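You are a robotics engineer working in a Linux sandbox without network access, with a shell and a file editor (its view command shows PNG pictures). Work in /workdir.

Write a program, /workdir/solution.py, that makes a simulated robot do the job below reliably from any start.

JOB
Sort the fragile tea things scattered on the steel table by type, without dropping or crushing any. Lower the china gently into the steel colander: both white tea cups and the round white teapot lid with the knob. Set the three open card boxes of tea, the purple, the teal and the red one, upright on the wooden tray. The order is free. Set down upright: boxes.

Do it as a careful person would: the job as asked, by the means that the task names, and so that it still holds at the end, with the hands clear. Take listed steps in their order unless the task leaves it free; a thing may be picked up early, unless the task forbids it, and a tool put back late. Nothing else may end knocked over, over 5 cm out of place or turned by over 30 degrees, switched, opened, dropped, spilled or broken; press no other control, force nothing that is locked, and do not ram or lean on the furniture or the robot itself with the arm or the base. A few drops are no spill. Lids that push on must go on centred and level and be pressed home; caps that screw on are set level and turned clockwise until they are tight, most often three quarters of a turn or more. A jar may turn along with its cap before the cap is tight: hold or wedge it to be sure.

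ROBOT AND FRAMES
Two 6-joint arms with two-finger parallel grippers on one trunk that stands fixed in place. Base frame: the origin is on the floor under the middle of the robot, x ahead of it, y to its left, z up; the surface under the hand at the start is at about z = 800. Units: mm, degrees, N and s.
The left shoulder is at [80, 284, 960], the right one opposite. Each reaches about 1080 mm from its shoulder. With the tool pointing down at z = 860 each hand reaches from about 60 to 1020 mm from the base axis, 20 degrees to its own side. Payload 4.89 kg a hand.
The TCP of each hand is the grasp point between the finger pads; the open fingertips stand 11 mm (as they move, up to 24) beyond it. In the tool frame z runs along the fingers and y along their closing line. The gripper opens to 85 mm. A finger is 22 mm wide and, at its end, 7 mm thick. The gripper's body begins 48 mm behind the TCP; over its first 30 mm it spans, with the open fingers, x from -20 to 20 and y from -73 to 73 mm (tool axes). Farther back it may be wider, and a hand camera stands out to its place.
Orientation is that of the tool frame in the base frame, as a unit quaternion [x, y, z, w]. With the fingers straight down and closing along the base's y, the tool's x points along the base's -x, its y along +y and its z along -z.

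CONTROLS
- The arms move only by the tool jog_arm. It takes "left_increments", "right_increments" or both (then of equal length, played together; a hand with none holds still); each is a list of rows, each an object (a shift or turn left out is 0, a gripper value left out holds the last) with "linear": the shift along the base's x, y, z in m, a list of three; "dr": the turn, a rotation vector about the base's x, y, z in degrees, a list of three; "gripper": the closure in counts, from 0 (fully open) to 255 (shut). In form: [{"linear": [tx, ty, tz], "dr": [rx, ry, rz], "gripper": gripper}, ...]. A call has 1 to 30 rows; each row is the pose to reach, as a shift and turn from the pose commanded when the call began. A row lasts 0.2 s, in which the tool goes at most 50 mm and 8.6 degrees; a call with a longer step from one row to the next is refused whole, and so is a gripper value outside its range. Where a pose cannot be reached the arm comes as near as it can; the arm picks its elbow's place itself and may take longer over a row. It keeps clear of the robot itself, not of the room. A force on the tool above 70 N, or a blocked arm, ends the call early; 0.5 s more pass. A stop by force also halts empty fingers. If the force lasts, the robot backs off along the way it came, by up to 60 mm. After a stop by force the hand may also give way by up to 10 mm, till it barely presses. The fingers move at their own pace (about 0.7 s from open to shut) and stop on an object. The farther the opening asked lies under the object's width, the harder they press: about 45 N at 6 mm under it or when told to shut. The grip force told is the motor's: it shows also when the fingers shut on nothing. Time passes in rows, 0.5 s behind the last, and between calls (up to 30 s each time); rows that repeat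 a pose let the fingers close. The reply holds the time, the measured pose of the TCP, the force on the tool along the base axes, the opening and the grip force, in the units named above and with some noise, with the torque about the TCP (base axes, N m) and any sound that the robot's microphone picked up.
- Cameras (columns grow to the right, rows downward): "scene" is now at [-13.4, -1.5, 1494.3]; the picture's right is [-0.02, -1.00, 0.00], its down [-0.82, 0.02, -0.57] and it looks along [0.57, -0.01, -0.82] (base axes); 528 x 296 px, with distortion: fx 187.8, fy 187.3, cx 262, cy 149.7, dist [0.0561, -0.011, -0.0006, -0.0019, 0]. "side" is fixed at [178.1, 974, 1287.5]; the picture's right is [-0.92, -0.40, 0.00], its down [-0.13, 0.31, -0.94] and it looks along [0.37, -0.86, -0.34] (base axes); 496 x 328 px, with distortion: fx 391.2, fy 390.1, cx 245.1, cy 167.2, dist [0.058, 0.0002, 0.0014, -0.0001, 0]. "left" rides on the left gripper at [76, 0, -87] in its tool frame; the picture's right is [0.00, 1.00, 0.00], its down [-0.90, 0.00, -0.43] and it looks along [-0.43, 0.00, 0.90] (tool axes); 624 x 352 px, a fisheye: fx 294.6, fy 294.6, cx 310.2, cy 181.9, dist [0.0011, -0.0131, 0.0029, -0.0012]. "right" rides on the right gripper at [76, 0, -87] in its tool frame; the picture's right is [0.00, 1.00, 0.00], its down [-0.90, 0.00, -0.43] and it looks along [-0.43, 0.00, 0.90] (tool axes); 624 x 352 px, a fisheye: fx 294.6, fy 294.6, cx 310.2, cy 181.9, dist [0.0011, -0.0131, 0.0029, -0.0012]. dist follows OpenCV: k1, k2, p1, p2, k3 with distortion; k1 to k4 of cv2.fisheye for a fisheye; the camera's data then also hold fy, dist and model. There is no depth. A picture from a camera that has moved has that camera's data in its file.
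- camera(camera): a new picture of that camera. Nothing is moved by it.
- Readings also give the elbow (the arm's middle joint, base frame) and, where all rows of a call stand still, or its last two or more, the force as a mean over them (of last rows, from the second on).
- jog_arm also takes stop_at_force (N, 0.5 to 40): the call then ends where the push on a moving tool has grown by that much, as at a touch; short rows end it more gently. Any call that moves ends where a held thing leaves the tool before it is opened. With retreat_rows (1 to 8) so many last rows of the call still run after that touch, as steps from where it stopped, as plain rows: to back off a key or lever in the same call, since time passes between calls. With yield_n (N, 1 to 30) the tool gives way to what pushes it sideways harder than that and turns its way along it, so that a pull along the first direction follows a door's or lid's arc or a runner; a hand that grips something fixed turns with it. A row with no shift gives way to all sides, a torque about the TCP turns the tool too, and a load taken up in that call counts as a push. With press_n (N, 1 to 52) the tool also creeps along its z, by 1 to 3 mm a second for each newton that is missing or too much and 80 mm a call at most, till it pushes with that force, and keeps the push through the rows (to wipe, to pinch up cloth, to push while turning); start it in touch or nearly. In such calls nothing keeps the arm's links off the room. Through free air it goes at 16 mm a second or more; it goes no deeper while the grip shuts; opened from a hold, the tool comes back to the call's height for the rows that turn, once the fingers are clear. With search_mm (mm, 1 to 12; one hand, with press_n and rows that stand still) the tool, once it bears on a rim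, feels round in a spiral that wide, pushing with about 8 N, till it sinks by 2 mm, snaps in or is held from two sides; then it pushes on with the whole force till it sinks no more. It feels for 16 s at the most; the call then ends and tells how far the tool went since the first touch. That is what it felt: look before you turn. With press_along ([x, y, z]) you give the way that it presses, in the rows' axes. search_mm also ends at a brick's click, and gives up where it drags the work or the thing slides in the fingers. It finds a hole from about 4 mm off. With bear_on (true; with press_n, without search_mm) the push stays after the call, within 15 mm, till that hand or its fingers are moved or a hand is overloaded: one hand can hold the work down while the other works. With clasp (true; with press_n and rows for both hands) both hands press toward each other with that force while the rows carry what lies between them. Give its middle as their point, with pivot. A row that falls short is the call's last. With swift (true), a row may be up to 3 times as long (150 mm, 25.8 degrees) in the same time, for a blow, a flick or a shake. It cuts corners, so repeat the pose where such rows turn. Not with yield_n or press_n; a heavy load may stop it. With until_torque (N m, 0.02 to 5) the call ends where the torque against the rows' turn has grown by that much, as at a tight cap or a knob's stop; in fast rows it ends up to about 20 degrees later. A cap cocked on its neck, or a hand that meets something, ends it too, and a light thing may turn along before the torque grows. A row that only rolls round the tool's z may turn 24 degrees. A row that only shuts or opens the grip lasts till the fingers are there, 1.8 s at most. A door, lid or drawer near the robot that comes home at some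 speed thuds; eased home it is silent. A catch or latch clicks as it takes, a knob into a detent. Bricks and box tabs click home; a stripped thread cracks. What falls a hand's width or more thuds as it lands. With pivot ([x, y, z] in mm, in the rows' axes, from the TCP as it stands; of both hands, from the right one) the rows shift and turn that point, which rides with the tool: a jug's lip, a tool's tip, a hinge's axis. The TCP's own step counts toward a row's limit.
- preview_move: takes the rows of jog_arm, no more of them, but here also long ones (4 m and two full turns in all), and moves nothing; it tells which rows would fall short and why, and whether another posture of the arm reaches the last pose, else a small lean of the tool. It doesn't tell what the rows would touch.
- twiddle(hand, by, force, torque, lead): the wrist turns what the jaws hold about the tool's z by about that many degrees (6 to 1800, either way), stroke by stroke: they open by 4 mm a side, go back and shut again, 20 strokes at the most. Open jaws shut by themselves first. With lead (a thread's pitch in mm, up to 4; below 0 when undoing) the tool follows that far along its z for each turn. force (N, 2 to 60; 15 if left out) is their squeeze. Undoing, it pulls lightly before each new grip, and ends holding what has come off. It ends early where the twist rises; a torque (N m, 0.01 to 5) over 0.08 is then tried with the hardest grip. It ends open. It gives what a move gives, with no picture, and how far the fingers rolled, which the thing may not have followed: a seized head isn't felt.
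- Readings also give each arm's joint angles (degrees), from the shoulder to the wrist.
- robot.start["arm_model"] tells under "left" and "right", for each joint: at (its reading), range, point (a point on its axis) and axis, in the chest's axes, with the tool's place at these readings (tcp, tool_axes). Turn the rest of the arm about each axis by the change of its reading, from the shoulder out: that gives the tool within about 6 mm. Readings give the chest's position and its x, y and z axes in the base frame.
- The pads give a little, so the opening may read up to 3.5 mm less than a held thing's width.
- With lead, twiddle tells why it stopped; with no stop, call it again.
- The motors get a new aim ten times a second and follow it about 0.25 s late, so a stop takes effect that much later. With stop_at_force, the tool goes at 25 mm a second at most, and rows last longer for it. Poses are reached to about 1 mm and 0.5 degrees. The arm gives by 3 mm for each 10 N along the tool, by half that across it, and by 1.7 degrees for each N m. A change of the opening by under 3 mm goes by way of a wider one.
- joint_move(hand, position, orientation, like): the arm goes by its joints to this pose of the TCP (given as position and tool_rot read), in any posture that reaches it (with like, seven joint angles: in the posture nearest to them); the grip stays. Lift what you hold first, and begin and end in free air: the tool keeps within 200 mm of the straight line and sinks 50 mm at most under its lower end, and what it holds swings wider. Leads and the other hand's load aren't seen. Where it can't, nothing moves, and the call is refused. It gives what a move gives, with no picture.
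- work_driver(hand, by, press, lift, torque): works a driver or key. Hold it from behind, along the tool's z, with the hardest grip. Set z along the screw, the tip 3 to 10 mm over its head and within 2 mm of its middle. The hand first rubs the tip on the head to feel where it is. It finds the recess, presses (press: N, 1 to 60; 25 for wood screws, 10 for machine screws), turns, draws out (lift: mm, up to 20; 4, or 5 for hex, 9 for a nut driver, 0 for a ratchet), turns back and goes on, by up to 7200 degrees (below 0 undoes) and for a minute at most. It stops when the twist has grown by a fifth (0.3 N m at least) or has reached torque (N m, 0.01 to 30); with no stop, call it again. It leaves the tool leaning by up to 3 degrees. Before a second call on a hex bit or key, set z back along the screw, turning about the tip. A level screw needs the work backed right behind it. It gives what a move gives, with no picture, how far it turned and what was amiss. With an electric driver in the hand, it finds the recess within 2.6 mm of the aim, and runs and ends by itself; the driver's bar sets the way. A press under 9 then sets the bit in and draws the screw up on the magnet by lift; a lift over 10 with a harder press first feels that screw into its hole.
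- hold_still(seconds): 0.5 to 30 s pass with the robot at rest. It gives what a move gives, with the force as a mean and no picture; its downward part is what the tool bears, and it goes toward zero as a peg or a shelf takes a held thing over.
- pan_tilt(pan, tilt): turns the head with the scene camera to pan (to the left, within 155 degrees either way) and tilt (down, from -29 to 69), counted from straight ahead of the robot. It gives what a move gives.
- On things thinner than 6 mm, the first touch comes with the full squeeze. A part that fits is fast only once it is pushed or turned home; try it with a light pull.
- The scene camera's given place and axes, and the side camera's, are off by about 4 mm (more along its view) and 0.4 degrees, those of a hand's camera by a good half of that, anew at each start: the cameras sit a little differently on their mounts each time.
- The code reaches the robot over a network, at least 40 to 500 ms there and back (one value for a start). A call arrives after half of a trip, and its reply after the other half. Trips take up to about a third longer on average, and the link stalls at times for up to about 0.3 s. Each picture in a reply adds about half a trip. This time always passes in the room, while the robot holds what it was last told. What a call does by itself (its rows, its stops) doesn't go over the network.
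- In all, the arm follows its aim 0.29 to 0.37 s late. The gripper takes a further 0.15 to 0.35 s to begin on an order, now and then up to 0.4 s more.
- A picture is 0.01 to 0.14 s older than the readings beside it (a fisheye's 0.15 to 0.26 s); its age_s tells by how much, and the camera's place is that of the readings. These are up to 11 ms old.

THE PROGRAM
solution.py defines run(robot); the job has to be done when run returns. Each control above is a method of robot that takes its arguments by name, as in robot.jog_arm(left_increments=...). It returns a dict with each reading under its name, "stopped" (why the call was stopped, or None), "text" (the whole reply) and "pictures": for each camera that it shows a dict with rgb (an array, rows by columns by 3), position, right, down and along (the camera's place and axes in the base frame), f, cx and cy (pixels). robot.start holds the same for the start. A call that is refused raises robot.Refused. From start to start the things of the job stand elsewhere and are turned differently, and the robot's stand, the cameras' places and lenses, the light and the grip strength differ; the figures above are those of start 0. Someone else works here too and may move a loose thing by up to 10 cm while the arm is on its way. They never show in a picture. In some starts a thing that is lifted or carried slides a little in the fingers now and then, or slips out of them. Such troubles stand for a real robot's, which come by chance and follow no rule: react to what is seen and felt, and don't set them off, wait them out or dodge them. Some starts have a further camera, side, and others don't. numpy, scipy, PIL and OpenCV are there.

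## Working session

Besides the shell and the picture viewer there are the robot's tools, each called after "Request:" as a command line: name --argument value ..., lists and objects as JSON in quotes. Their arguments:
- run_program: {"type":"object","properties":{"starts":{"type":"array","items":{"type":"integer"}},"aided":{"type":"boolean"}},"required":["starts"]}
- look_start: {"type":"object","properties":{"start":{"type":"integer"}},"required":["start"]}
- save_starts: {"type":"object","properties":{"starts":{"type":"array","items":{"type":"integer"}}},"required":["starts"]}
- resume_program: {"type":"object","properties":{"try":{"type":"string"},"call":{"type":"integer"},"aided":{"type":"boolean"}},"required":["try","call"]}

Start 0 reads:
time_s: 0.0
left_position: [522.7, 353.2, 1180.0]
left_tool_rot: [0.0, 1.0, 0.0, 0.0]
left_force: [0.2, 0.3, -0.3]
left_moment: [-0.03, 0.01, -0.04]
left_finger_gap: 85.5
left_gripper_force: 0.1
left_joint angles: [-8.5, -5.7, 0.0, 90.0, 84.3, 90.0, -8.5]
left_elbow: [19.5, 406.4, 1385.7]
right_position: [464.4, -96.5, 1171.7]
right_tool_rot: [0.0, 1.0, 0.0, 0.0]
right_force: [-0.9, 0.2, 0.1]
right_moment: [0.02, 0.05, 0.0]
right_finger_gap: 85.3
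right_gripper_force: 0.0
right_joint angles: [23.7, 1.2, 0.0, 84.6, 85.8, 90.0, 23.7]
right_elbow: [66.8, -409.6, 1386.1]
chest position: [0.1, -0.1, 960.0]
chest axes: [[1.0, 0.0, 0.0], [0.0, 1.0, 0.0], [0.0, 0.0, 1.0]]
head pan, tilt: [-1.2, 55.2]
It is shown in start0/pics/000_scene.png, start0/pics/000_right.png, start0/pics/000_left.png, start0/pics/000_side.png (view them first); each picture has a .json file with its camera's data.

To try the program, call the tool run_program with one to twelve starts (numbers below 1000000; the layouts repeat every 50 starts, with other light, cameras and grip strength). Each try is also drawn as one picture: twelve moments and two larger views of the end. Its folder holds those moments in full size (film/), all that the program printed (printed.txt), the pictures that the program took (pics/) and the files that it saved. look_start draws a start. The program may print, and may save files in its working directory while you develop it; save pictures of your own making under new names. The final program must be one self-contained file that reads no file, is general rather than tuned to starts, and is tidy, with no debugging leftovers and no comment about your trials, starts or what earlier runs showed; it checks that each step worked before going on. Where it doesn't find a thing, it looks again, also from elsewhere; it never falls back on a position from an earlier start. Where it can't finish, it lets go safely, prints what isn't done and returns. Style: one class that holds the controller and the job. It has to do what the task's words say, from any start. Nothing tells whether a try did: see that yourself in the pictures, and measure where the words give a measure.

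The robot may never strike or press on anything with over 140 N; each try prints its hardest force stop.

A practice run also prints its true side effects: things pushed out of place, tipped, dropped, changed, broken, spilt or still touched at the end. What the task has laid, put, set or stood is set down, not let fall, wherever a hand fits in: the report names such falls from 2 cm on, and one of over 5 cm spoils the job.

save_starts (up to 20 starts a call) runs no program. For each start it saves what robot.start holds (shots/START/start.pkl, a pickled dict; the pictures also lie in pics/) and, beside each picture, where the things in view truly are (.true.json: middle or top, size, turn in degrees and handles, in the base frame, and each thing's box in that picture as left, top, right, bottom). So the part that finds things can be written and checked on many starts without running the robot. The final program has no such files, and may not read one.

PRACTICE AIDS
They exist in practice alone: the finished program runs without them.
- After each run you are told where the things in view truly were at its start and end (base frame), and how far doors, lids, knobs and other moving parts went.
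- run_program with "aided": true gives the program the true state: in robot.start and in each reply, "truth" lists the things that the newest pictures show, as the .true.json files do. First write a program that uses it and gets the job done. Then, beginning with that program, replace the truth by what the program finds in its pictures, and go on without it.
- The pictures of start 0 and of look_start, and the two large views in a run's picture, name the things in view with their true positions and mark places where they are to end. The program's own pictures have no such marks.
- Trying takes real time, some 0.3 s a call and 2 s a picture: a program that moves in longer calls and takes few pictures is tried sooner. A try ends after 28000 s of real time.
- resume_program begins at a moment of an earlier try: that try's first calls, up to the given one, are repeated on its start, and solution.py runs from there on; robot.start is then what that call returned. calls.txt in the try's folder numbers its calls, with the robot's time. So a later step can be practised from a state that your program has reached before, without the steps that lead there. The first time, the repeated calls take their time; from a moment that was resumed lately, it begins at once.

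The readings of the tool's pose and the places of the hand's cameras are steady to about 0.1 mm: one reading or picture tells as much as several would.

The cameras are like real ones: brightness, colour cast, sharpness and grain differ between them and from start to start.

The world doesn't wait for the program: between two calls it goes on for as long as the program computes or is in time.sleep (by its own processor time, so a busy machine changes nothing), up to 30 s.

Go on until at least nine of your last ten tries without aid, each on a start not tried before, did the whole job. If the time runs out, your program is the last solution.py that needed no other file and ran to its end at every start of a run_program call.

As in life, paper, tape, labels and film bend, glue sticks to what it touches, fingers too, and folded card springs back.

```bash
cd /workdir; ls -laR . | head -50; for f in start0/pics/*.json; do echo $f; cat $f; echo; done; nproc; free -g; python3 -c "import cv2, scipy, numpy, sys; print(sys.version, cv2.__version__, scipy.__version__, numpy.__version__)"; pip list 2>/dev/null
```

```text
.:
total 16
drwxr-xr-x  4 agent agent 4096 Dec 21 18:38 .
drwxr-xr-x 22 root  root  4096 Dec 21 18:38 ..
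drwxr-xr-x  2 agent agent 4096 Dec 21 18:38 pics
drwxr-xr-x  3 agent agent 4096 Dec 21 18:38 start0

./pics:
total 8
drwxr-xr-x 2 agent agent 4096 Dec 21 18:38 .
drwxr-xr-x 4 agent agent 4096 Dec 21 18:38 ..

./start0:
total 12
drwxr-xr-x 3 agent agent 4096 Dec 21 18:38 .
drwxr-xr-x 4 agent agent 4096 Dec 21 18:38 ..
drwxr-xr-x 2 agent agent 4096 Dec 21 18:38 pics

./start0/pics:
total 1048
drwxr-xr-x 2 agent agent   4096 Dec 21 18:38 .
drwxr-xr-x 3 agent agent   4096 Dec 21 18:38 ..
-rw-r--r-- 1 agent agent    272 Jan  1  1970 000_left.json
-rw-r--r-- 1 agent agent 308613 Jan  1  1970 000_left.png
-rw-r--r-- 1 agent agent    271 Jan  1  1970 000_right.json
-rw-r--r-- 1 agent agent 298624 Jan  1  1970 000_right.png
-rw-r--r-- 1 agent agent    274 Jan  1  1970 000_scene.json
-rw-r--r-- 1 agent agent 209815 Jan  1  1970 000_scene.png
-rw-r--r-- 1 agent agent    274 Jan  1  1970 000_side.json
-rw-r--r-- 1 agent agent 223247 Jan  1  1970 000_side.png
start0/pics/000_left.json
{"position": [447.5, 354.4, 1266.1], "right": [-0.0024, 1.0, -0.0013], "down": [0.9025, 0.0027, 0.4308], "along": [0.4308, -0.0001, -0.9025], "f": 294.6, "cx": 310.2, "cy": 181.9, "fy": 294.6, "dist": [0.0011, -0.0131, 0.0029, -0.0012], "model": "fisheye", "age_s": 0.231}
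start0/pics/000_right.json
{"position": [387.6, -95.6, 1258.6], "right": [-0.0022, 1.0, -0.0009], "down": [0.9021, 0.0024, 0.4314], "along": [0.4314, 0.0002, -0.9021], "f": 294.6, "cx": 310.2, "cy": 181.9, "fy": 294.6, "dist": [0.0011, -0.0131, 0.0029, -0.0012], "model": "fisheye", "age_s": 0.184}
start0/pics/000_scene.json
{"position": [-13.4, -1.5, 1494.3], "right": [-0.0212, -0.9998, 0.0], "down": [-0.8208, 0.0174, -0.571], "along": [0.5709, -0.0121, -0.8209], "f": 187.8, "cx": 262.0, "cy": 149.7, "fy": 187.3, "dist": [0.0561, -0.011, -0.0006, -0.0019, 0], "model": "radial", "age_s": 0.025}
start0/pics/000_side.json
{"position": [178.1, 974.0, 1287.5], "right": [-0.9183, -0.3958, 0.0], "down": [-0.1349, 0.3131, -0.9401], "along": [0.3721, -0.8633, -0.3409], "f": 391.2, "cx": 245.1, "cy": 167.2, "fy": 390.1, "dist": [0.058, 0.0002, 0.0014, -0.0001, 0], "model": "radial", "age_s": 0.102}
2
               total        used        free      shared  buff/cache   available
Mem:               3           0           3           0           0           3
Swap:              0           0           0
3.13.15 (main, Aug  5 2026, 12:25:43) [GCC 15.3.0] 4.12.0 1.16.1 2.3.5
```

View /workdir/start0/pics/000_scene.png

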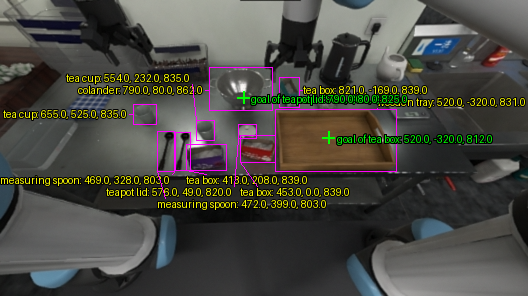

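View /workdir/start0/pics/000_right.png

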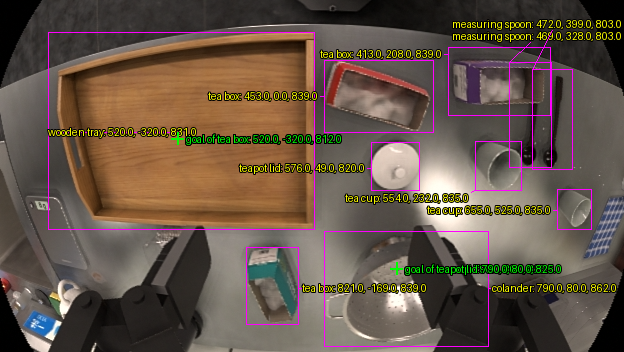

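View /workdir/start0/pics/000_left.png

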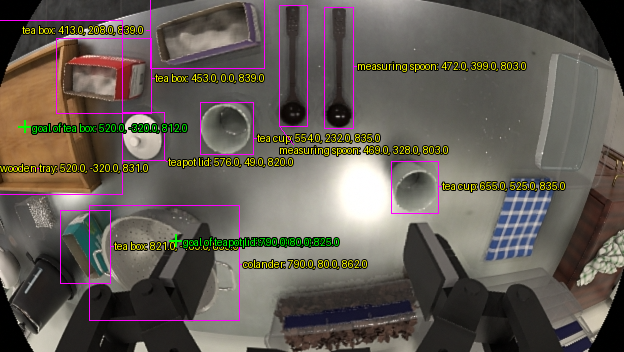

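View /workdir/start0/pics/000_side.png

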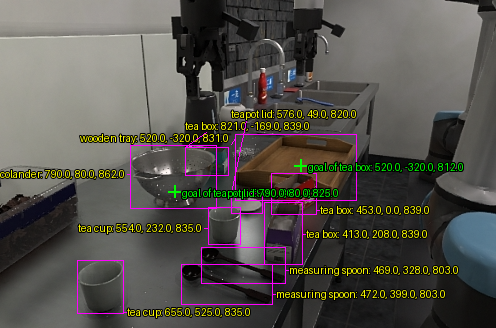

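Request:
save_starts --starts '[0,1,2,3,4,5,6,7,8,9,10,11,12,13,14,15,16,17,18,19]'

```text
shots/0: start.pkl, pics/000_scene.true.json, pics/000_right.true.json, pics/000_left.true.json, pics/000_side.true.json
shots/1: start.pkl, pics/000_scene.true.json, pics/000_right.true.json, pics/000_left.true.json, pics/000_side.true.json
shots/2: start.pkl, pics/000_scene.true.json, pics/000_right.true.json, pics/000_left.true.json, pics/000_side.true.json
shots/3: start.pkl, pics/000_scene.true.json, pics/000_right.true.json, pics/000_left.true.json, pics/000_side.true.json
shots/4: start.pkl, pics/000_scene.true.json, pics/000_right.true.json, pics/000_left.true.json, pics/000_side.true.json
shots/5: start.pkl, pics/000_scene.true.json, pics/000_right.true.json, pics/000_left.true.json, pics/000_side.true.json
shots/6: start.pkl, pics/000_scene.true.json, pics/000_right.true.json, pics/000_left.true.json, pics/000_side.true.json
shots/7: start.pkl, pics/000_scene.true.json, pics/000_right.true.json, pics/000_left.true.json, pics/000_side.true.json
shots/8: start.pkl, pics/000_scene.true.json, pics/000_right.true.json, pics/000_left.true.json, pics/000_side.true.json
shots/9: start.pkl, pics/000_scene.true.json, pics/000_right.true.json, pics/000_left.true.json, pics/000_side.true.json
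shots/10: start.pkl, pics/000_scene.true.json, pics/000_right.true.json, pics/000_left.true.json, pics/000_side.true.json
shots/11: start.pkl, pics/000_scene.true.json, pics/000_right.true.json, pics/000_left.true.json, pics/000_side.true.json
shots/12: start.pkl, pics/000_scene.true.json, pics/000_right.true.json, pics/000_left.true.json, pics/000_side.true.json
shots/13: start.pkl, pics/000_scene.true.json, pics/000_right.true.json, pics/000_left.true.json, pics/000_side.true.json
shots/14: start.pkl, pics/000_scene.true.json, pics/000_right.true.json, pics/000_left.true.json, pics/000_side.true.json
shots/15: start.pkl, pics/000_scene.true.json, pics/000_right.true.json, pics/000_left.true.json, pics/000_side.true.json
shots/16: start.pkl, pics/000_scene.true.json, pics/000_right.true.json, pics/000_left.true.json, pics/000_side.true.json
shots/17: start.pkl, pics/000_scene.true.json, pics/000_right.true.json, pics/000_left.true.json, pics/000_side.true.json
shots/18: start.pkl, pics/000_scene.true.json, pics/000_right.true.json, pics/000_left.true.json, pics/000_side.true.json
shots/19: start.pkl, pics/000_scene.true.json, pics/000_right.true.json, pics/000_left.true.json, pics/000_side.true.json
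```

```bash
cd /workdir; ls -R shots/0; cat shots/0/pics/000_right.true.json; echo; cat shots/0/pics/000_scene.true.json; python3 -c "
import pickle
d=pickle.load(open('shots/0/start.pkl','rb'))
for k,v in d.items():
    if k=='pictures':
        for c,p in v.items(): print(c,{a:(b.shape if hasattr(b,'shape') else b) for a,b in p.items()})
    else: print(k,repr(v))
"
```

```text
shots/0:
pics
start.pkl

shots/0/pics:
000_left.json
000_left.png
000_left.true.json
000_right.json
000_right.png
000_right.true.json
000_scene.json
000_scene.png
000_scene.true.json
000_side.json
000_side.png
000_side.true.json
{"time_s": 0.0, "things": [{"name": "tea box", "centre": [413.0, 208.0, 839.0], "size": [140.0, 66.0, 78.0], "yaw": 98.0, "tilt": 0, "foot_top_z": [800.0, 878.0], "box": [448, 47, 550, 115]}, {"name": "wooden tray", "centre": [520.0, -320.0, 831.0], "size": [460.0, 310.0, 62.0], "yaw": -90.0, "tilt": 0, "foot_top_z": [800.0, 862.0], "handles": [[520.0, -95.0, 856.0], [520.0, -544.0, 856.0]], "box": [48, 32, 314, 229]}, {"name": "tea box", "centre": [821.0, -169.0, 839.0], "size": [140.0, 66.0, 78.0], "yaw": -167.0, "tilt": 0, "foot_top_z": [800.0, 878.0], "box": [246, 247, 298, 324]}, {"name": "tea box", "centre": [453.0, 0.0, 839.0], "size": [140.0, 66.0, 78.0], "yaw": -105.0, "tilt": 0, "foot_top_z": [800.0, 878.0], "box": [324, 60, 433, 132]}, {"name": "tea cup", "centre": [655.0, 525.0, 835.0], "size": [75.0, 75.0, 69.0], "yaw": -146.0, "tilt": 0, "foot_top_z": [800.0, 869.0], "box": [557, 189, 591, 229]}, {"name": "colander", "centre": [790.0, 80.0, 862.0], "size": [300.0, 236.0, 125.0], "yaw": -90.0, "tilt": 0, "foot_top_z": [800.0, 925.0], "handles": [[790.0, -67.0, 921.0], [790.0, 227.0, 921.0]], "box": [324, 231, 488, 346]}, {"name": "tea cup", "centre": [554.0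, 232.0, 835.0], "size": [75.0, 75.0, 69.0], "yaw": 40.0, "tilt": 0, "foot_top_z": [800.0, 869.0], "box": [475, 141, 521, 190]}, {"name": "teapot lid", "centre": [576.0, 49.0, 820.0], "size": [86.0, 86.0, 40.0], "yaw": 103.0, "tilt": 0, "foot_top_z": [800.0, 840.0], "handles": [[576.0, 49.0, 836.0]], "box": [371, 142, 419, 190]}, {"name": "measuring spoon", "centre": [469.0, 328.0, 803.0], "size": [190.0, 39.0, 22.0], "yaw": 0.0, "tilt": 6, "foot_top_z": [782.0, 824.0], "box": [509, 62, 551, 167]}, {"name": "measuring spoon", "centre": [472.0, 399.0, 803.0], "size": [190.0, 39.0, 22.0], "yaw": 0.0, "tilt": 6, "foot_top_z": [782.0, 824.0], "box": [532, 69, 572, 169]}]}
{"time_s": 0.0, "things": [{"name": "tea box", "centre": [413.0, 208.0, 839.0], "size": [140.0, 66.0, 78.0], "yaw": 98.0, "tilt": 0, "foot_top_z": [800.0, 878.0], "box": [186, 144, 226, 170]}, {"name": "wooden tray", "centre": [520.0, -320.0, 831.0], "size": [460.0, 310.0, 62.0], "yaw": -90.0, "tilt": 0, "foot_top_z": [800.0, 862.0], "handles": [[520.0, -95.0, 856.0], [520.0, -544.0, 856.0]], "box": [275, 109, 396, 171]}, {"name": "tea box", "centre": [821.0, -169.0, 839.0], "size": [140.0, 66.0, 78.0], "yaw": -167.0, "tilt": 0, "foot_top_z": [800.0, 878.0], "box": [279, 77, 299, 107]}, {"name": "tea box", "centre": [453.0, 0.0, 839.0], "size": [140.0, 66.0, 78.0], "yaw": -105.0, "tilt": 0, "foot_top_z": [800.0, 878.0], "box": [240, 135, 275, 162]}, {"name": "tea cup", "centre": [655.0, 525.0, 835.0], "size": [75.0, 75.0, 69.0], "yaw": -146.0, "tilt": 0, "foot_top_z": [800.0, 869.0], "box": [133, 104, 156, 124]}, {"name": "colander", "centre": [790.0, 80.0, 862.0], "size": [300.0, 236.0, 125.0], "yaw": -90.0, "tilt": 0, "foot_top_z": [800.0, 925.0], "handles": [[790.0, -67.0, 921.0], [790.0, 227.0, 921.0]],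 "box": [209, 67, 272, 110]}, {"name": "tea cup", "centre": [554.0, 232.0, 835.0], "size": [75.0, 75.0, 69.0], "yaw": 40.0, "tilt": 0, "foot_top_z": [800.0, 869.0], "box": [196, 120, 214, 140]}, {"name": "teapot lid", "centre": [576.0, 49.0, 820.0], "size": [86.0, 86.0, 40.0], "yaw": 103.0, "tilt": 0, "foot_top_z": [800.0, 840.0], "handles": [[576.0, 49.0, 836.0]], "box": [238, 124, 256, 138]}, {"name": "measuring spoon", "centre": [469.0, 328.0, 803.0], "size": [190.0, 39.0, 22.0], "yaw": 0.0, "tilt": 6, "foot_top_z": [782.0, 824.0], "box": [175, 132, 190, 170]}, {"name": "measuring spoon", "centre": [472.0, 399.0, 803.0], "size": [190.0, 39.0, 22.0], "yaw": 0.0, "tilt": 6, "foot_top_z": [782.0, 824.0], "box": [157, 131, 174, 171]}]}stopped None
text 'time_s: 0.0\nleft_position: [522.7, 353.2, 1180.0]\nleft_tool_rot: [0.0, 1.0, 0.0, 0.0]\nleft_force: [0.2, 0.3, -0.3]\nleft_moment: [-0.03, 0.01, -0.04]\nleft_finger_gap: 85.5\nleft_gripper_force: 0.1\nleft_joint angles: [-8.5, -5.7, 0.0, 90.0, 84.3, 90.0, -8.5]\nleft_elbow: [19.5, 406.4, 1385.7]\nright_position: [464.4, -96.5, 1171.7]\nright_tool_rot: [0.0, 1.0, 0.0, 0.0]\nright_force: [-0.9, 0.2, 0.1]\nright_moment: [0.02, 0.05, 0.0]\nright_finger_gap: 85.3\nright_gripper_force: 0.0\nright_joint angles: [23.7, 1.2, 0.0, 84.6, 85.8, 90.0, 23.7]\nright_elbow: [66.8, -409.6, 1386.1]\nchest position: [0.1, -0.1, 960.0]\nchest axes: [[1.0, 0.0, 0.0], [0.0, 1.0, 0.0], [0.0, 0.0, 1.0]]\nhead pan, tilt: [-1.2, 55.2]'
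time_s 0.0
left_position [522.7, 353.2, 1180.0]
left_tool_rot [0.0, 1.0, 0.0, 0.0]
left_force [0.2, 0.3, -0.3]
left_moment [-0.03, 0.01, -0.04]
left_finger_gap 85.5
left_gripper_force 0.1
left_joint angles [-8.5, -5.7, 0.0, 90.0, 84.3, 90.0, -8.5]
left_elbow [19.5, 406.4, 1385.7]
right_position [464.4, -96.5, 1171.7]
right_tool_rot [0.0, 1.0, 0.0, 0.0]
right_force [-0.9, 0.2, 0.1]
right_moment [0.02, 0.05, 0.0]
right_finger_gap 85.3
right_gripper_force 0.0
right_joint angles [23.7, 1.2, 0.0, 84.6, 85.8, 90.0, 23.7]
right_elbow [66.8, -409.6, 1386.1]
chest position [0.1, -0.1, 960.0]
chest axes [[1.0, 0.0, 0.0], [0.0, 1.0, 0.0], [0.0, 0.0, 1.0]]
head pan, tilt [-1.2, 55.2]
scene {'position': (3,), 'right': (3,), 'down': (3,), 'along': (3,), 'f': 187.8, 'cx': 262.0, 'cy': 149.7, 'fy': 187.3, 'dist': (5,), 'model': 'radial', 'age_s': 0.025, 'rgb': (296, 528, 3)}
right {'position': (3,), 'right': (3,), 'down': (3,), 'along': (3,), 'f': 294.6, 'cx': 310.2, 'cy': 181.9, 'fy': 294.6, 'dist': (4,), 'model': 'fisheye', 'age_s': 0.184, 'rgb': (352, 624, 3)}
left {'position': (3,), 'right': (3,), 'down': (3,), 'along': (3,), 'f': 294.6, 'cx': 310.2, 'cy': 181.9, 'fy': 294.6, 'dist': (4,), 'model': 'fisheye', 'age_s': 0.231, 'rgb': (352, 624, 3)}
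side {'position': (3,), 'right': (3,), 'down': (3,), 'along': (3,), 'f': 391.2, 'cx': 245.1, 'cy': 167.2, 'fy': 390.1, 'dist': (5,), 'model': 'radial', 'age_s': 0.102, 'rgb': (328, 496, 3)}
arm_model {'left': {'at': [-8.46, -5.67, 0.0, 89.98, 84.31, 90.0, -8.46], 'range': [[-170.0, 170.0], [-95.0, 112.0], [0.0, 0.0], [2.0, 164.0], [-66.0, 273.0], [-170.0, 170.0], [-175.0, 175.0]], 'point': [[60.0, 420.0, 0.0], [80.3, 283.5, 0.0], [80.3, 283.5, 0.0], [19.5, 406.9, 422.9], [405.3, 464.3, 461.8], [424.0, 338.6, 461.8], [522.9, 353.3, 361.8]], 'axis': [[0.0, 0.0, -1.0], [-0.1471, 0.9891, 0.0], [0.0, 0.0, 0.0], [-0.1471, 0.9891, 0.0], [0.1471, -0.9891, 0.0], [0.9891, 0.1471, 0.0], [0.0, 0.0, 1.0]], 'slides': [False, False, False, False, False, False, False], 'tcp': [522.9, 353.3, 219.8], 'tool_axes': [[-1.0, 0.0, 0.0], [0.0, 1.0, 0.0], [0.0, 0.0, -1.0]]}, 'right': {'at': [23.66, 1.24, 0.0, 84.56, 85.85, 90.0, 23.66], 'range': [[-170.0, 170.0], [-95.0, 112.0], [0.0, 0.0], [2.0, 164.0], [-66.0, 273.0], [-170.0, 170.0], [-175.0, 175.0]], 'point': [[60.0, -420.0, 0.0], [4.6, -293.6, 0.0], [4.6, -293.6, 0.0], [65.6, -409.9, 424.9], [423.7, -253.0, 453.6], [372.7, -136.7, 453.6], [464.4, -96.5, 353.7]], 'axis': [[0.0, 0.0, 1.0], [-0.4013, 0.9159, 0.0], [0.0, 0.0, 0.0], [-0.4013, 0.9159, 0.0], [0.4013, -0.9159, 0.0], [-0.9159, -0.4013, -0.0008], [0.0008, 0.0003, -1.0]], 'slides': [False, False, False, False, False, False, False], 'tcp': [464.5, -96.5, 211.7], 'tool_axes': [[-1.0, 0.0, -0.0008], [0.0, 1.0, 0.0003], [0.0008, 0.0003, -1.0]]}}
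```

```bash
cd /workdir; mkdir -p dev view; cat > dev/summ.py <<'E'
import pickle, json, glob, os, sys
import numpy as np
for s in sorted(int(x) for x in os.listdir('shots')):
    d=pickle.load(open(f'shots/{s}/start.pkl','rb'))
    th={}
    for f in glob.glob(f'shots/{s}/pics/*.true.json'):
        for t in json.load(open(f))['things']:
            th[(t['name'],tuple(t['centre']))]=t
    print('==',s,list(d['pictures']),d['left_position'],d['right_position'],d['head pan, tilt'],d['chest position'], d['left_tool_rot'], d['right_tool_rot'])
    for k in sorted(th):
        t=th[k]; print('   ',t['name'],t['centre'],t['size'],t['yaw'],t['tilt'],t['foot_top_z'])
E
python3 dev/summ.py
```

```text
== 0 ['scene', 'right', 'left', 'side'] [522.7, 353.2, 1180.0] [464.4, -96.5, 1171.7] [-1.2, 55.2] [0.1, -0.1, 960.0] [0.0, 1.0, 0.0, 0.0] [0.0, 1.0, 0.0, 0.0]
    colander [790.0, 80.0, 862.0] [300.0, 236.0, 125.0] -90.0 0 [800.0, 925.0]
    measuring spoon [469.0, 328.0, 803.0] [190.0, 39.0, 22.0] 0.0 6 [782.0, 824.0]
    measuring spoon [472.0, 399.0, 803.0] [190.0, 39.0, 22.0] 0.0 6 [782.0, 824.0]
    tea box [413.0, 208.0, 839.0] [140.0, 66.0, 78.0] 98.0 0 [800.0, 878.0]
    tea box [453.0, 0.0, 839.0] [140.0, 66.0, 78.0] -105.0 0 [800.0, 878.0]
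    tea box [821.0, -169.0, 839.0] [140.0, 66.0, 78.0] -167.0 0 [800.0, 878.0]
    tea cup [554.0, 232.0, 835.0] [75.0, 75.0, 69.0] 40.0 0 [800.0, 869.0]
    tea cup [655.0, 525.0, 835.0] [75.0, 75.0, 69.0] -146.0 0 [800.0, 869.0]
    teapot lid [576.0, 49.0, 820.0] [86.0, 86.0, 40.0] 103.0 0 [800.0, 840.0]
    wooden tray [520.0, -320.0, 831.0] [460.0, 310.0, 62.0] -90.0 0 [800.0, 862.0]
== 1 ['scene', 'right', 'left', 'side'] [445.6, 340.2, 1194.6] [468.1, -77.5, 1168.8] [0.8, 35.4] [-0.0, 0.0, 960.0] [0.0, 1.0, 0.0, 0.0] [0.0, 1.0, 0.0, 0.0]
    colander [890.0, 130.0, 862.0] [300.0, 236.0, 125.0] -90.0 0 [800.0, 925.0]
    measuring spoon [569.0, 378.0, 803.0] [190.0, 39.0, 22.0] 0.0 6 [782.0, 824.0]
    measuring spoon [572.0, 449.0, 803.0] [190.0, 39.0, 22.0] 0.0 6 [782.0, 824.0]
    tea box [546.0, 55.0, 839.0] [140.0, 66.0, 78.0] -164.0 0 [800.0, 878.0]
    tea box [563.0, 229.0, 839.0] [140.0, 66.0, 78.0] 18.0 0 [800.0, 878.0]
    tea box [889.0, -146.0, 839.0] [140.0, 66.0, 78.0] 83.0 0 [800.0, 878.0]
    tea cup [720.0, 353.0, 835.0] [75.0, 75.0, 69.0] -10.0 0 [800.0, 869.0]
    tea cup [893.0, 585.0, 835.0] [75.0, 75.0, 69.0] 123.0 0 [800.0, 869.0]
    teapot lid [691.0, 49.0, 820.0] [86.0, 86.0, 40.0] 75.0 0 [800.0, 840.0]
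    wooden tray [620.0, -270.0, 831.0] [460.0, 310.0, 62.0] -90.0 0 [800.0, 862.0]
== 2 ['scene', 'right', 'left', 'side'] [523.7, 287.2, 1191.9] [459.3, -118.4, 1177.2] [-12.8, 47.3] [-0.1, -0.0, 960.0] [0.0, 1.0, 0.0, 0.0] [0.0, 1.0, 0.0, 0.001]
    colander [867.0, -6.0, 862.0] [300.0, 236.0, 125.0] 93.0 0 [800.0, 925.0]
    measuring spoon [519.0, 328.0, 803.0] [190.0, 39.0, 22.0] 0.0 6 [782.0, 824.0]
    measuring spoon [522.0, 399.0, 803.0] [190.0, 39.0, 22.0] 0.0 6 [782.0, 824.0]
    tea box [456.0, 219.0, 839.0] [140.0, 66.0, 78.0] -6.0 0 [800.0, 878.0]
    tea box [479.0, 5.0, 839.0] [140.0, 66.0, 78.0] -148.0 0 [800.0, 878.0]
    tea box [818.0, -241.0, 839.0] [140.0, 66.0, 78.0] 0.0 0 [800.0, 878.0]
    tea cup [596.0, 233.0, 835.0] [75.0, 75.0, 69.0] -173.0 0 [800.0, 869.0]
    tea cup [750.0, 322.0, 835.0] [75.0, 75.0, 69.0] 8.0 0 [800.0, 869.0]
    teapot lid [636.0, 87.0, 820.0] [86.0, 86.0, 40.0] -153.0 0 [800.0, 840.0]
    wooden tray [570.0, -320.0, 831.0] [460.0, 310.0, 62.0] -90.0 0 [800.0, 862.0]
== 3 ['scene', 'right', 'left', 'side'] [507.6, 237.5, 1209.2] [455.1, -133.8, 1183.0] [-18.3, 54.4] [-0.0, 0.0, 960.1] [0.0, 1.0, 0.0, 0.0] [0.0, 1.0, 0.0, 0.001]
    colander [814.0, 104.0, 862.0] [300.0, 236.0, 125.0] -7.0 0 [800.0, 925.0]
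    measuring spoon [469.0, 328.0, 803.0] [190.0, 39.0, 22.0] 0.0 6 [782.0, 824.0]
    measuring spoon [472.0, 399.0, 803.0] [190.0, 39.0, 22.0] 0.0 6 [782.0, 824.0]
    tea box [404.0, 207.0, 839.0] [140.0, 66.0, 78.0] -91.0 0 [800.0, 878.0]
    tea box [430.0, 20.0, 839.0] [140.0, 66.0, 78.0] -90.0 0 [800.0, 878.0]
    tea box [806.0, -183.0, 839.0] [140.0, 66.0, 78.0] -110.0 0 [800.0, 878.0]
    tea cup [521.0, 198.0, 835.0] [75.0, 75.0, 69.0] 4.0 0 [800.0, 869.0]
    tea cup [687.0, 309.0, 835.0] [75.0, 75.0, 69.0] 9.0 0 [800.0, 869.0]
    teapot lid [549.0, 35.0, 820.0] [86.0, 86.0, 40.0] 33.0 0 [800.0, 840.0]
    wooden tray [502.0, -370.0, 831.0] [460.0, 310.0, 62.0] 95.0 0 [800.0, 862.0]
== 4 ['scene', 'right', 'left', 'side'] [499.7, 254.2, 1209.1] [600.7, -198.4, 1139.1] [-7.1, 51.8] [-0.0, -0.0, 960.0] [0.0, 1.0, 0.0, 0.0] [0.0, 1.0, 0.0, 0.0]
    colander [790.0, 80.0, 862.0] [300.0, 236.0, 125.0] -90.0 0 [800.0, 925.0]
    measuring spoon [470.0, 328.0, 803.0] [190.0, 39.0, 22.0] 0.0 6 [782.0, 824.0]
    measuring spoon [473.0, 399.0, 803.0] [190.0, 39.0, 22.0] 0.0 6 [782.0, 824.0]
    rock sugar tub [750.0, -360.0, 835.0] [107.0, 107.0, 70.0] -87.0 0 [800.0, 870.0]
    tea box [393.0, 32.0, 839.0] [140.0, 66.0, 78.0] 81.0 0 [800.0, 878.0]
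    tea box [407.0, 187.0, 839.0] [140.0, 66.0, 78.0] 30.0 0 [800.0, 878.0]
    tea box [822.0, -209.0, 839.0] [140.0, 66.0, 78.0] -177.0 0 [800.0, 878.0]
    tea cup [593.0, 131.0, 835.0] [75.0, 75.0, 69.0] -72.0 0 [800.0, 869.0]
    tea cup [701.0, 437.0, 835.0] [75.0, 75.0, 69.0] -171.0 0 [800.0, 869.0]
    teapot lid [523.0, -20.0, 820.0] [86.0, 86.0, 40.0] 87.0 0 [800.0, 840.0]
    wooden tray [520.0, -320.0, 831.0] [460.0, 310.0, 62.0] -90.0 0 [800.0, 862.0]
== 5 ['scene', 'right', 'left', 'side'] [534.1, 301.1, 1160.3] [549.9, -238.0, 1185.3] [-1.5, 52.9] [0.0, -0.0, 959.9] [0.0, 1.0, 0.0, 0.0] [0.0, 1.0, 0.0, 0.0]
    colander [867.0, 52.0, 862.0] [300.0, 236.0, 125.0] -86.0 0 [800.0, 925.0]
    measuring spoon [520.0, 328.0, 803.0] [190.0, 39.0, 22.0] 0.0 6 [782.0, 824.0]
    measuring spoon [523.0, 399.0, 803.0] [190.0, 39.0, 22.0] 0.0 6 [782.0, 824.0]
    rock sugar tub [800.0, -360.0, 835.0] [107.0, 107.0, 70.0] -87.0 0 [800.0, 870.0]
    tea box [438.0, 24.0, 839.0] [140.0, 66.0, 78.0] 82.0 0 [800.0, 878.0]
    tea box [467.0, 181.0, 839.0] [140.0, 66.0, 78.0] 4.0 0 [800.0, 878.0]
    tea box [787.0, -210.0, 839.0] [140.0, 66.0, 78.0] 84.0 0 [800.0, 878.0]
    tea cup [638.0, 228.0, 835.0] [75.0, 75.0, 69.0] -3.0 0 [800.0, 869.0]
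    tea cup [840.0, 451.0, 835.0] [75.0, 75.0, 69.0] 25.0 0 [800.0, 869.0]
    teapot lid [611.0, -9.0, 820.0] [86.0, 86.0, 40.0] -167.0 0 [800.0, 840.0]
    wooden tray [570.0, -320.0, 831.0] [460.0, 310.0, 62.0] -90.0 0 [800.0, 862.0]
== 6 ['scene', 'right', 'left', 'side'] [497.0, 259.7, 1197.9] [445.9, -161.2, 1233.3] [-11.6, 53.1] [-0.1, -0.0, 959.9] [0.0, 1.0, 0.0, 0.0] [0.0, 1.0, 0.0, 0.0]
    colander [840.0, 30.0, 862.0] [300.0, 236.0, 125.0] -90.0 0 [800.0, 925.0]
    measuring spoon [520.0, 278.0, 803.0] [190.0, 39.0, 22.0] 0.0 6 [782.0, 824.0]
    measuring spoon [523.0, 349.0, 803.0] [190.0, 39.0, 22.0] 0.0 6 [782.0, 824.0]
    tea box [465.0, 123.0, 839.0] [140.0, 66.0, 78.0] 40.0 0 [800.0, 878.0]
    tea box [470.0, -20.0, 839.0] [140.0, 66.0, 78.0] -5.0 0 [800.0, 878.0]
    tea box [797.0, -225.0, 839.0] [140.0, 66.0, 78.0] 85.0 0 [800.0, 878.0]
    tea cup [646.0, 176.0, 835.0] [75.0, 75.0, 69.0] -144.0 0 [800.0, 869.0]
    tea cup [809.0, 480.0, 835.0] [75.0, 75.0, 69.0] -90.0 0 [800.0, 869.0]
    teapot lid [619.0, 20.0, 820.0] [86.0, 86.0, 40.0] 8.0 0 [800.0, 840.0]
    wooden tray [570.0, -370.0, 831.0] [460.0, 310.0, 62.0] -90.0 0 [800.0, 862.0]
== 7 ['scene', 'right', 'left', 'side'] [518.0, 303.5, 1155.3] [539.7, -151.4, 1148.8] [3.0, 40.4] [0.3, 0.2, 960.0] [0.0, 1.0, 0.0, 0.0] [0.0, 1.0, 0.0, 0.0]
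    colander [890.0, 130.0, 862.0] [300.0, 236.0, 125.0] -90.0 0 [800.0, 925.0]
    measuring spoon [569.0, 378.0, 803.0] [190.0, 39.0, 22.0] 0.0 6 [782.0, 824.0]
    measuring spoon [572.0, 449.0, 803.0] [190.0, 39.0, 22.0] 0.0 6 [782.0, 824.0]
    tea box [520.0, 53.0, 839.0] [140.0, 66.0, 78.0] 81.0 0 [800.0, 878.0]
    tea box [552.0, 258.0, 839.0] [140.0, 66.0, 78.0] -153.0 0 [800.0, 878.0]
    tea box [919.0, -171.0, 839.0] [140.0, 66.0, 78.0] 170.0 0 [800.0, 878.0]
    tea cup [679.0, 543.0, 835.0] [75.0, 75.0, 69.0] -93.0 0 [800.0, 869.0]
    tea cup [689.0, 261.0, 835.0] [75.0, 75.0, 69.0] -101.0 0 [800.0, 869.0]
    teapot lid [666.0, 115.0, 820.0] [86.0, 86.0, 40.0] 71.0 0 [800.0, 840.0]
    wooden tray [614.0, -335.0, 831.0] [460.0, 310.0, 62.0] -88.0 0 [800.0, 862.0]
== 8 ['scene', 'right', 'left', 'side'] [562.3, 264.1, 1182.1] [435.4, -188.8, 1245.9] [-3.6, 50.2] [0.0, 0.1, 960.0] [0.0, 1.0, 0.0, 0.0] [0.0, 1.0, 0.0, 0.001]
    colander [868.0, 24.0, 862.0] [300.0, 236.0, 125.0] -2.0 0 [800.0, 925.0]
    measuring spoon [519.0, 278.0, 803.0] [190.0, 39.0, 22.0] 0.0 6 [782.0, 824.0]
    measuring spoon [522.0, 349.0, 803.0] [190.0, 39.0, 22.0] 0.0 6 [782.0, 824.0]
    tea box [456.0, 139.0, 839.0] [140.0, 66.0, 78.0] 141.0 0 [800.0, 878.0]
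    tea box [474.0, -54.0, 839.0] [140.0, 66.0, 78.0] 26.0 0 [800.0, 878.0]
    tea box [867.0, -211.0, 839.0] [140.0, 66.0, 78.0] -153.0 0 [800.0, 878.0]
    tea cup [646.0, 108.0, 835.0] [75.0, 75.0, 69.0] -23.0 0 [800.0, 869.0]
    tea cup [781.0, 531.0, 835.0] [75.0, 75.0, 69.0] 32.0 0 [800.0, 869.0]
    teapot lid [628.0, -33.0, 820.0] [86.0, 86.0, 40.0] -126.0 0 [800.0, 840.0]
    wooden tray [570.0, -370.0, 831.0] [460.0, 310.0, 62.0] -90.0 0 [800.0, 862.0]
== 9 ['scene', 'right', 'left', 'side'] [493.1, 266.8, 1180.6] [548.7, -115.2, 1142.3] [-17.0, 52.0] [-0.0, 0.0, 960.1] [0.0, 1.0, 0.0, 0.0] [0.0, 1.0, 0.0, 0.0]
    colander [839.0, 97.0, 862.0] [300.0, 236.0, 125.0] 175.0 0 [800.0, 925.0]
    measuring spoon [469.0, 328.0, 803.0] [190.0, 39.0, 22.0] 0.0 6 [782.0, 824.0]
    measuring spoon [472.0, 399.0, 803.0] [190.0, 39.0, 22.0] 0.0 6 [782.0, 824.0]
    rock sugar tub [750.0, -360.0, 835.0] [107.0, 107.0, 70.0] -87.0 0 [800.0, 870.0]
    tea box [419.0, 230.0, 839.0] [140.0, 66.0, 78.0] -179.0 0 [800.0, 878.0]
    tea box [430.0, 20.0, 839.0] [140.0, 66.0, 78.0] -90.0 0 [800.0, 878.0]
    tea box [770.0, -157.0, 839.0] [140.0, 66.0, 78.0] 39.0 0 [800.0, 878.0]
    tea cup [639.0, 367.0, 835.0] [75.0, 75.0, 69.0] 154.0 0 [800.0, 869.0]
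    tea cup [782.0, 411.0, 835.0] [75.0, 75.0, 69.0] 165.0 0 [800.0, 869.0]
    teapot lid [524.0, 56.0, 820.0] [86.0, 86.0, 40.0] -86.0 0 [800.0, 840.0]
    wooden tray [520.0, -320.0, 831.0] [460.0, 310.0, 62.0] -90.0 0 [800.0, 862.0]
== 10 ['scene', 'right', 'left', 'side'] [470.6, 304.4, 1242.3] [449.5, -151.3, 1239.2] [-6.6, 52.4] [0.0, -0.1, 960.0] [0.0, 1.0, 0.0, 0.0] [0.0, 1.0, 0.0, 0.0]
    colander [888.0, 25.0, 862.0] [300.0, 236.0, 125.0] 85.0 0 [800.0, 925.0]
    measuring spoon [520.0, 328.0, 803.0] [190.0, 39.0, 22.0] 0.0 6 [782.0, 824.0]
    measuring spoon [523.0, 399.0, 803.0] [190.0, 39.0, 22.0] 0.0 6 [782.0, 824.0]
    tea box [476.0, 187.0, 839.0] [140.0, 66.0, 78.0] 91.0 0 [800.0, 878.0]
    tea box [482.0, 29.0, 839.0] [140.0, 66.0, 78.0] 85.0 0 [800.0, 878.0]
    tea box [817.0, -206.0, 839.0] [140.0, 66.0, 78.0] -7.0 0 [800.0, 878.0]
    tea cup [615.0, 232.0, 835.0] [75.0, 75.0, 69.0] -71.0 0 [800.0, 869.0]
    tea cup [677.0, 537.0, 835.0] [75.0, 75.0, 69.0] -78.0 0 [800.0, 869.0]
    teapot lid [584.0, 58.0, 820.0] [86.0, 86.0, 40.0] 8.0 0 [800.0, 840.0]
    wooden tray [537.0, -355.0, 831.0] [460.0, 310.0, 62.0] 81.0 0 [800.0, 862.0]
== 11 ['scene', 'right', 'left', 'side'] [539.3, 290.0, 1165.7] [371.3, -112.9, 1244.1] [-8.3, 43.2] [0.0, 0.0, 960.0] [0.0, 1.0, 0.0, 0.0] [0.0, 1.0, 0.0, 0.0]
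    colander [890.0, 30.0, 862.0] [300.0, 236.0, 125.0] -90.0 0 [800.0, 925.0]
    measuring spoon [570.0, 278.0, 803.0] [190.0, 39.0, 22.0] 0.0 6 [782.0, 824.0]
    measuring spoon [573.0, 349.0, 803.0] [190.0, 39.0, 22.0] 0.0 6 [782.0, 824.0]
    tea box [509.0, 154.0, 839.0] [140.0, 66.0, 78.0] 1.0 0 [800.0, 878.0]
    tea box [530.0, -30.0, 839.0] [140.0, 66.0, 78.0] -90.0 0 [800.0, 878.0]
    tea box [871.0, -203.0, 839.0] [140.0, 66.0, 78.0] 155.0 0 [800.0, 878.0]
    tea cup [733.0, 286.0, 835.0] [75.0, 75.0, 69.0] 6.0 0 [800.0, 869.0]
    tea cup [918.0, 335.0, 835.0] [75.0, 75.0, 69.0] 108.0 0 [800.0, 869.0]
    teapot lid [646.0, 19.0, 820.0] [86.0, 86.0, 40.0] 112.0 0 [800.0, 840.0]
    wooden tray [620.0, -370.0, 831.0] [460.0, 310.0, 62.0] -90.0 0 [800.0, 862.0]
== 12 ['scene', 'right', 'left', 'side'] [491.3, 269.9, 1199.8] [459.2, -117.6, 1215.6] [-9.0, 45.6] [0.1, -0.0, 960.0] [0.0, 1.0, 0.0, 0.0] [0.0, 1.0, 0.0, 0.0]
    colander [840.0, 80.0, 862.0] [300.0, 236.0, 125.0] -90.0 0 [800.0, 925.0]
    measuring spoon [520.0, 328.0, 803.0] [190.0, 39.0, 22.0] 0.0 6 [782.0, 824.0]
    measuring spoon [523.0, 399.0, 803.0] [190.0, 39.0, 22.0] 0.0 6 [782.0, 824.0]
    tea box [469.0, 234.0, 839.0] [140.0, 66.0, 78.0] -1.0 0 [800.0, 878.0]
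    tea box [473.0, 54.0, 839.0] [140.0, 66.0, 78.0] -10.0 0 [800.0, 878.0]
    tea box [819.0, -202.0, 839.0] [140.0, 66.0, 78.0] -130.0 0 [800.0, 878.0]
    tea cup [810.0, 308.0, 835.0] [75.0, 75.0, 69.0] -16.0 0 [800.0, 869.0]
    tea cup [831.0, 490.0, 835.0] [75.0, 75.0, 69.0] 9.0 0 [800.0, 869.0]
    teapot lid [609.0, 143.0, 820.0] [86.0, 86.0, 40.0] 178.0 0 [800.0, 840.0]
    wooden tray [535.0, -305.0, 831.0] [460.0, 310.0, 62.0] 94.0 0 [800.0, 862.0]
== 13 ['scene', 'right', 'left', 'side'] [546.3, 406.3, 1178.8] [532.1, -176.3, 1178.4] [2.6, 42.9] [0.0, -0.1, 960.0] [0.0, 1.0, 0.0, 0.0] [0.0, 1.0, 0.0, 0.0]
    colander [840.0, 130.0, 862.0] [300.0, 236.0, 125.0] -90.0 0 [800.0, 925.0]
    measuring spoon [519.0, 378.0, 803.0] [190.0, 39.0, 22.0] 0.0 6 [782.0, 824.0]
    measuring spoon [522.0, 449.0, 803.0] [190.0, 39.0, 22.0] 0.0 6 [782.0, 824.0]
    tea box [453.0, 89.0, 839.0] [140.0, 66.0, 78.0] 77.0 0 [800.0, 878.0]
    tea box [460.0, 264.0, 839.0] [140.0, 66.0, 78.0] 170.0 0 [800.0, 878.0]
    tea box [850.0, -189.0, 839.0] [140.0, 66.0, 78.0] -178.0 0 [800.0, 878.0]
    tea cup [621.0, 220.0, 835.0] [75.0, 75.0, 69.0] -128.0 0 [800.0, 869.0]
    tea cup [786.0, 587.0, 835.0] [75.0, 75.0, 69.0] -106.0 0 [800.0, 869.0]
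    teapot lid [570.0, 96.0, 820.0] [86.0, 86.0, 40.0] 71.0 0 [800.0, 840.0]
    wooden tray [570.0, -270.0, 831.0] [460.0, 310.0, 62.0] -90.0 0 [800.0, 862.0]
== 14 ['scene', 'right', 'left', 'side'] [496.6, 260.4, 1244.4] [538.1, -157.1, 1159.5] [-15.6, 42.8] [0.2, 0.0, 959.9] [0.0, 1.0, 0.0, 0.0] [0.0, 1.0, 0.0, 0.0]
    colander [840.0, 80.0, 862.0] [300.0, 236.0, 125.0] -90.0 0 [800.0, 925.0]
    measuring spoon [519.0, 328.0, 803.0] [190.0, 39.0, 22.0] 0.0 6 [782.0, 824.0]
    tea box [463.0, 11.0, 839.0] [140.0, 66.0, 78.0] 148.0 0 [800.0, 878.0]
    tea box [613.0, 213.0, 839.0] [140.0, 66.0, 78.0] 77.0 0 [800.0, 878.0]
    tea box [817.0, -188.0, 839.0] [140.0, 66.0, 78.0] -60.0 0 [800.0, 878.0]
    tea cup [757.0, 337.0, 835.0] [75.0, 75.0, 69.0] -174.0 0 [800.0, 869.0]
    tea cup [860.0, 361.0, 835.0] [75.0, 75.0, 69.0] -105.0 0 [800.0, 869.0]
    teapot lid [629.0, 61.0, 820.0] [86.0, 86.0, 40.0] 158.0 0 [800.0, 840.0]
    wooden tray [570.0, -320.0, 831.0] [460.0, 310.0, 62.0] -90.0 0 [800.0, 862.0]
== 15 ['scene', 'right', 'left', 'side'] [537.3, 159.9, 1181.8] [562.7, -209.4, 1175.5] [-3.3, 48.7] [-0.1, 0.0, 959.9] [0.0, 1.0, 0.0, 0.0] [0.0, 1.0, 0.0, 0.0]
    colander [840.0, 30.0, 862.0] [300.0, 236.0, 125.0] -90.0 0 [800.0, 925.0]
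    measuring spoon [520.0, 278.0, 803.0] [190.0, 39.0, 22.0] 0.0 6 [782.0, 824.0]
    measuring spoon [523.0, 349.0, 803.0] [190.0, 39.0, 22.0] 0.0 6 [782.0, 824.0]
    tea box [479.0, 136.0, 839.0] [140.0, 66.0, 78.0] 87.0 0 [800.0, 878.0]
    tea box [480.0, -30.0, 839.0] [140.0, 66.0, 78.0] -90.0 0 [800.0, 878.0]
    tea box [818.0, -253.0, 839.0] [140.0, 66.0, 78.0] 168.0 0 [800.0, 878.0]
    tea cup [610.0, 105.0, 835.0] [75.0, 75.0, 69.0] -172.0 0 [800.0, 869.0]
    tea cup [827.0, 256.0, 835.0] [75.0, 75.0, 69.0] -51.0 0 [800.0, 869.0]
    teapot lid [591.0, -12.0, 820.0] [86.0, 86.0, 40.0] -16.0 0 [800.0, 840.0]
    wooden tray [570.0, -370.0, 831.0] [460.0, 310.0, 62.0] -90.0 0 [800.0, 862.0]
== 16 ['scene', 'right', 'left', 'side'] [486.7, 278.1, 1219.2] [534.8, -168.3, 1138.6] [-7.4, 44.3] [0.0, 0.0, 960.0] [0.0, 1.0, 0.0, 0.0] [0.0, 1.0, 0.0, 0.0]
    colander [840.0, 80.0, 862.0] [300.0, 236.0, 125.0] -90.0 0 [800.0, 925.0]
    measuring spoon [519.0, 328.0, 803.0] [190.0, 39.0, 22.0] 0.0 6 [782.0, 824.0]
    measuring spoon [522.0, 399.0, 803.0] [190.0, 39.0, 22.0] 0.0 6 [782.0, 824.0]
    rock sugar tub [800.0, -360.0, 835.0] [107.0, 107.0, 70.0] -87.0 0 [800.0, 870.0]
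    tea box [480.0, 38.0, 839.0] [140.0, 66.0, 78.0] 136.0 0 [800.0, 878.0]
    tea box [480.0, 200.0, 839.0] [140.0, 66.0, 78.0] -90.0 0 [800.0, 878.0]
    tea box [864.0, -177.0, 839.0] [140.0, 66.0, 78.0] -137.0 0 [800.0, 878.0]
    tea cup [569.0, 226.0, 835.0] [75.0, 75.0, 69.0] -91.0 0 [800.0, 869.0]
    tea cup [722.0, 292.0, 835.0] [75.0, 75.0, 69.0] 68.0 0 [800.0, 869.0]
    teapot lid [634.0, 7.0, 820.0] [86.0, 86.0, 40.0] 32.0 0 [800.0, 840.0]
    wooden tray [570.0, -320.0, 831.0] [460.0, 310.0, 62.0] -90.0 0 [800.0, 862.0]
== 17 ['scene', 'right', 'left', 'side'] [517.0, 216.5, 1172.1] [516.7, -217.6, 1177.2] [-8.1, 47.9] [0.2, -0.2, 960.1] [0.0, 1.0, 0.0, 0.0] [0.0, 1.0, 0.0, 0.0]
    colander [916.0, 35.0, 862.0] [300.0, 236.0, 125.0] 91.0 0 [800.0, 925.0]
    measuring spoon [570.0, 278.0, 803.0] [190.0, 39.0, 22.0] 0.0 6 [782.0, 824.0]
    measuring spoon [573.0, 349.0, 803.0] [190.0, 39.0, 22.0] 0.0 6 [782.0, 824.0]
    tea box [538.0, -10.0, 839.0] [140.0, 66.0, 78.0] -105.0 0 [800.0, 878.0]
    tea box [589.0, 199.0, 839.0] [140.0, 66.0, 78.0] 177.0 0 [800.0, 878.0]
    tea box [873.0, -243.0, 839.0] [140.0, 66.0, 78.0] -129.0 0 [800.0, 878.0]
    tea cup [731.0, 143.0, 835.0] [75.0, 75.0, 69.0] 63.0 0 [800.0, 869.0]
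    tea cup [853.0, 468.0, 835.0] [75.0, 75.0, 69.0] -49.0 0 [800.0, 869.0]
    teapot lid [711.0, 27.0, 820.0] [86.0, 86.0, 40.0] -106.0 0 [800.0, 840.0]
    wooden tray [586.0, -424.0, 831.0] [460.0, 310.0, 62.0] -81.0 0 [800.0, 862.0]
== 18 ['scene', 'right', 'left', 'side'] [465.2, 312.5, 1239.4] [459.1, -120.3, 1186.5] [-4.0, 45.2] [0.0, -0.0, 959.9] [0.0, 1.0, 0.0, 0.0] [0.0, 1.0, 0.0, 0.001]
    colander [871.0, 75.0, 862.0] [300.0, 236.0, 125.0] -15.0 0 [800.0, 925.0]
    measuring spoon [519.0, 328.0, 803.0] [190.0, 39.0, 22.0] 0.0 6 [782.0, 824.0]
    measuring spoon [522.0, 399.0, 803.0] [190.0, 39.0, 22.0] 0.0 6 [782.0, 824.0]
    tea box [480.0, 200.0, 839.0] [140.0, 66.0, 78.0] -90.0 0 [800.0, 878.0]
    tea box [498.0, -32.0, 839.0] [140.0, 66.0, 78.0] -7.0 0 [800.0, 878.0]
    tea box [823.0, -198.0, 839.0] [140.0, 66.0, 78.0] 90.0 0 [800.0, 878.0]
    tea cup [588.0, 189.0, 835.0] [75.0, 75.0, 69.0] -89.0 0 [800.0, 869.0]
    tea cup [611.0, 510.0, 835.0] [75.0, 75.0, 69.0] 95.0 0 [800.0, 869.0]
    teapot lid [577.0, 84.0, 820.0] [86.0, 86.0, 40.0] -76.0 0 [800.0, 840.0]
    wooden tray [570.0, -320.0, 831.0] [460.0, 310.0, 62.0] -90.0 0 [800.0, 862.0]
== 19 ['scene', 'right', 'left', 'side'] [468.8, 307.4, 1232.1] [453.1, -140.8, 1189.7] [-3.1, 44.0] [-0.2, -0.0, 960.1] [0.0, 1.0, 0.0, 0.0] [0.0, 1.0, 0.0, 0.001]
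    colander [840.0, 80.0, 862.0] [300.0, 236.0, 125.0] -90.0 0 [800.0, 925.0]
    measuring spoon [519.0, 328.0, 803.0] [190.0, 39.0, 22.0] 0.0 6 [782.0, 824.0]
    measuring spoon [522.0, 399.0, 803.0] [190.0, 39.0, 22.0] 0.0 6 [782.0, 824.0]
    tea box [445.0, 200.0, 839.0] [140.0, 66.0, 78.0] -89.0 0 [800.0, 878.0]
    tea box [469.0, -8.0, 839.0] [140.0, 66.0, 78.0] 14.0 0 [800.0, 878.0]
    tea box [839.0, -182.0, 839.0] [140.0, 66.0, 78.0] -114.0 0 [800.0, 878.0]
    tea cup [572.0, 131.0, 835.0] [75.0, 75.0, 69.0] 170.0 0 [800.0, 869.0]
    tea cup [681.0, 532.0, 835.0] [75.0, 75.0, 69.0] 173.0 0 [800.0, 869.0]
    teapot lid [648.0, -1.0, 820.0] [86.0, 86.0, 40.0] -81.0 0 [800.0, 840.0]
    wooden tray [570.0, -320.0, 831.0] [460.0, 310.0, 62.0] -90.0 0 [800.0, 862.0]
```

```bash
cd /workdir; cat > dev/mont.py <<'E'
import sys, cv2, numpy as np
out=sys.argv[1]; cols=int(sys.argv[2]); sc=float(sys.argv[3])
ims=[cv2.imread(f) for f in sys.argv[4:]]
ims=[cv2.resize(i,None,fx=sc,fy=sc,interpolation=cv2.INTER_CUBIC if sc>1 else cv2.INTER_AREA) for i in ims]
h=max(i.shape[0] for i in ims); w=max(i.shape[1] for i in ims)
rows=(len(ims)+cols-1)//cols
M=np.zeros((rows*h,cols*w,3),np.uint8)
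for k,i in enumerate(ims):
    M[k//cols*h:k//cols*h+i.shape[0],k%cols*w:k%cols*w+i.shape[1]]=i
cv2.imwrite(out,M)
E
python3 dev/mont.py view/a.png 3 1 $(for s in 1 2 3 4; do echo shots/$s/pics/000_{scene,right,left}.png; done)
```

```text
(no output)
```

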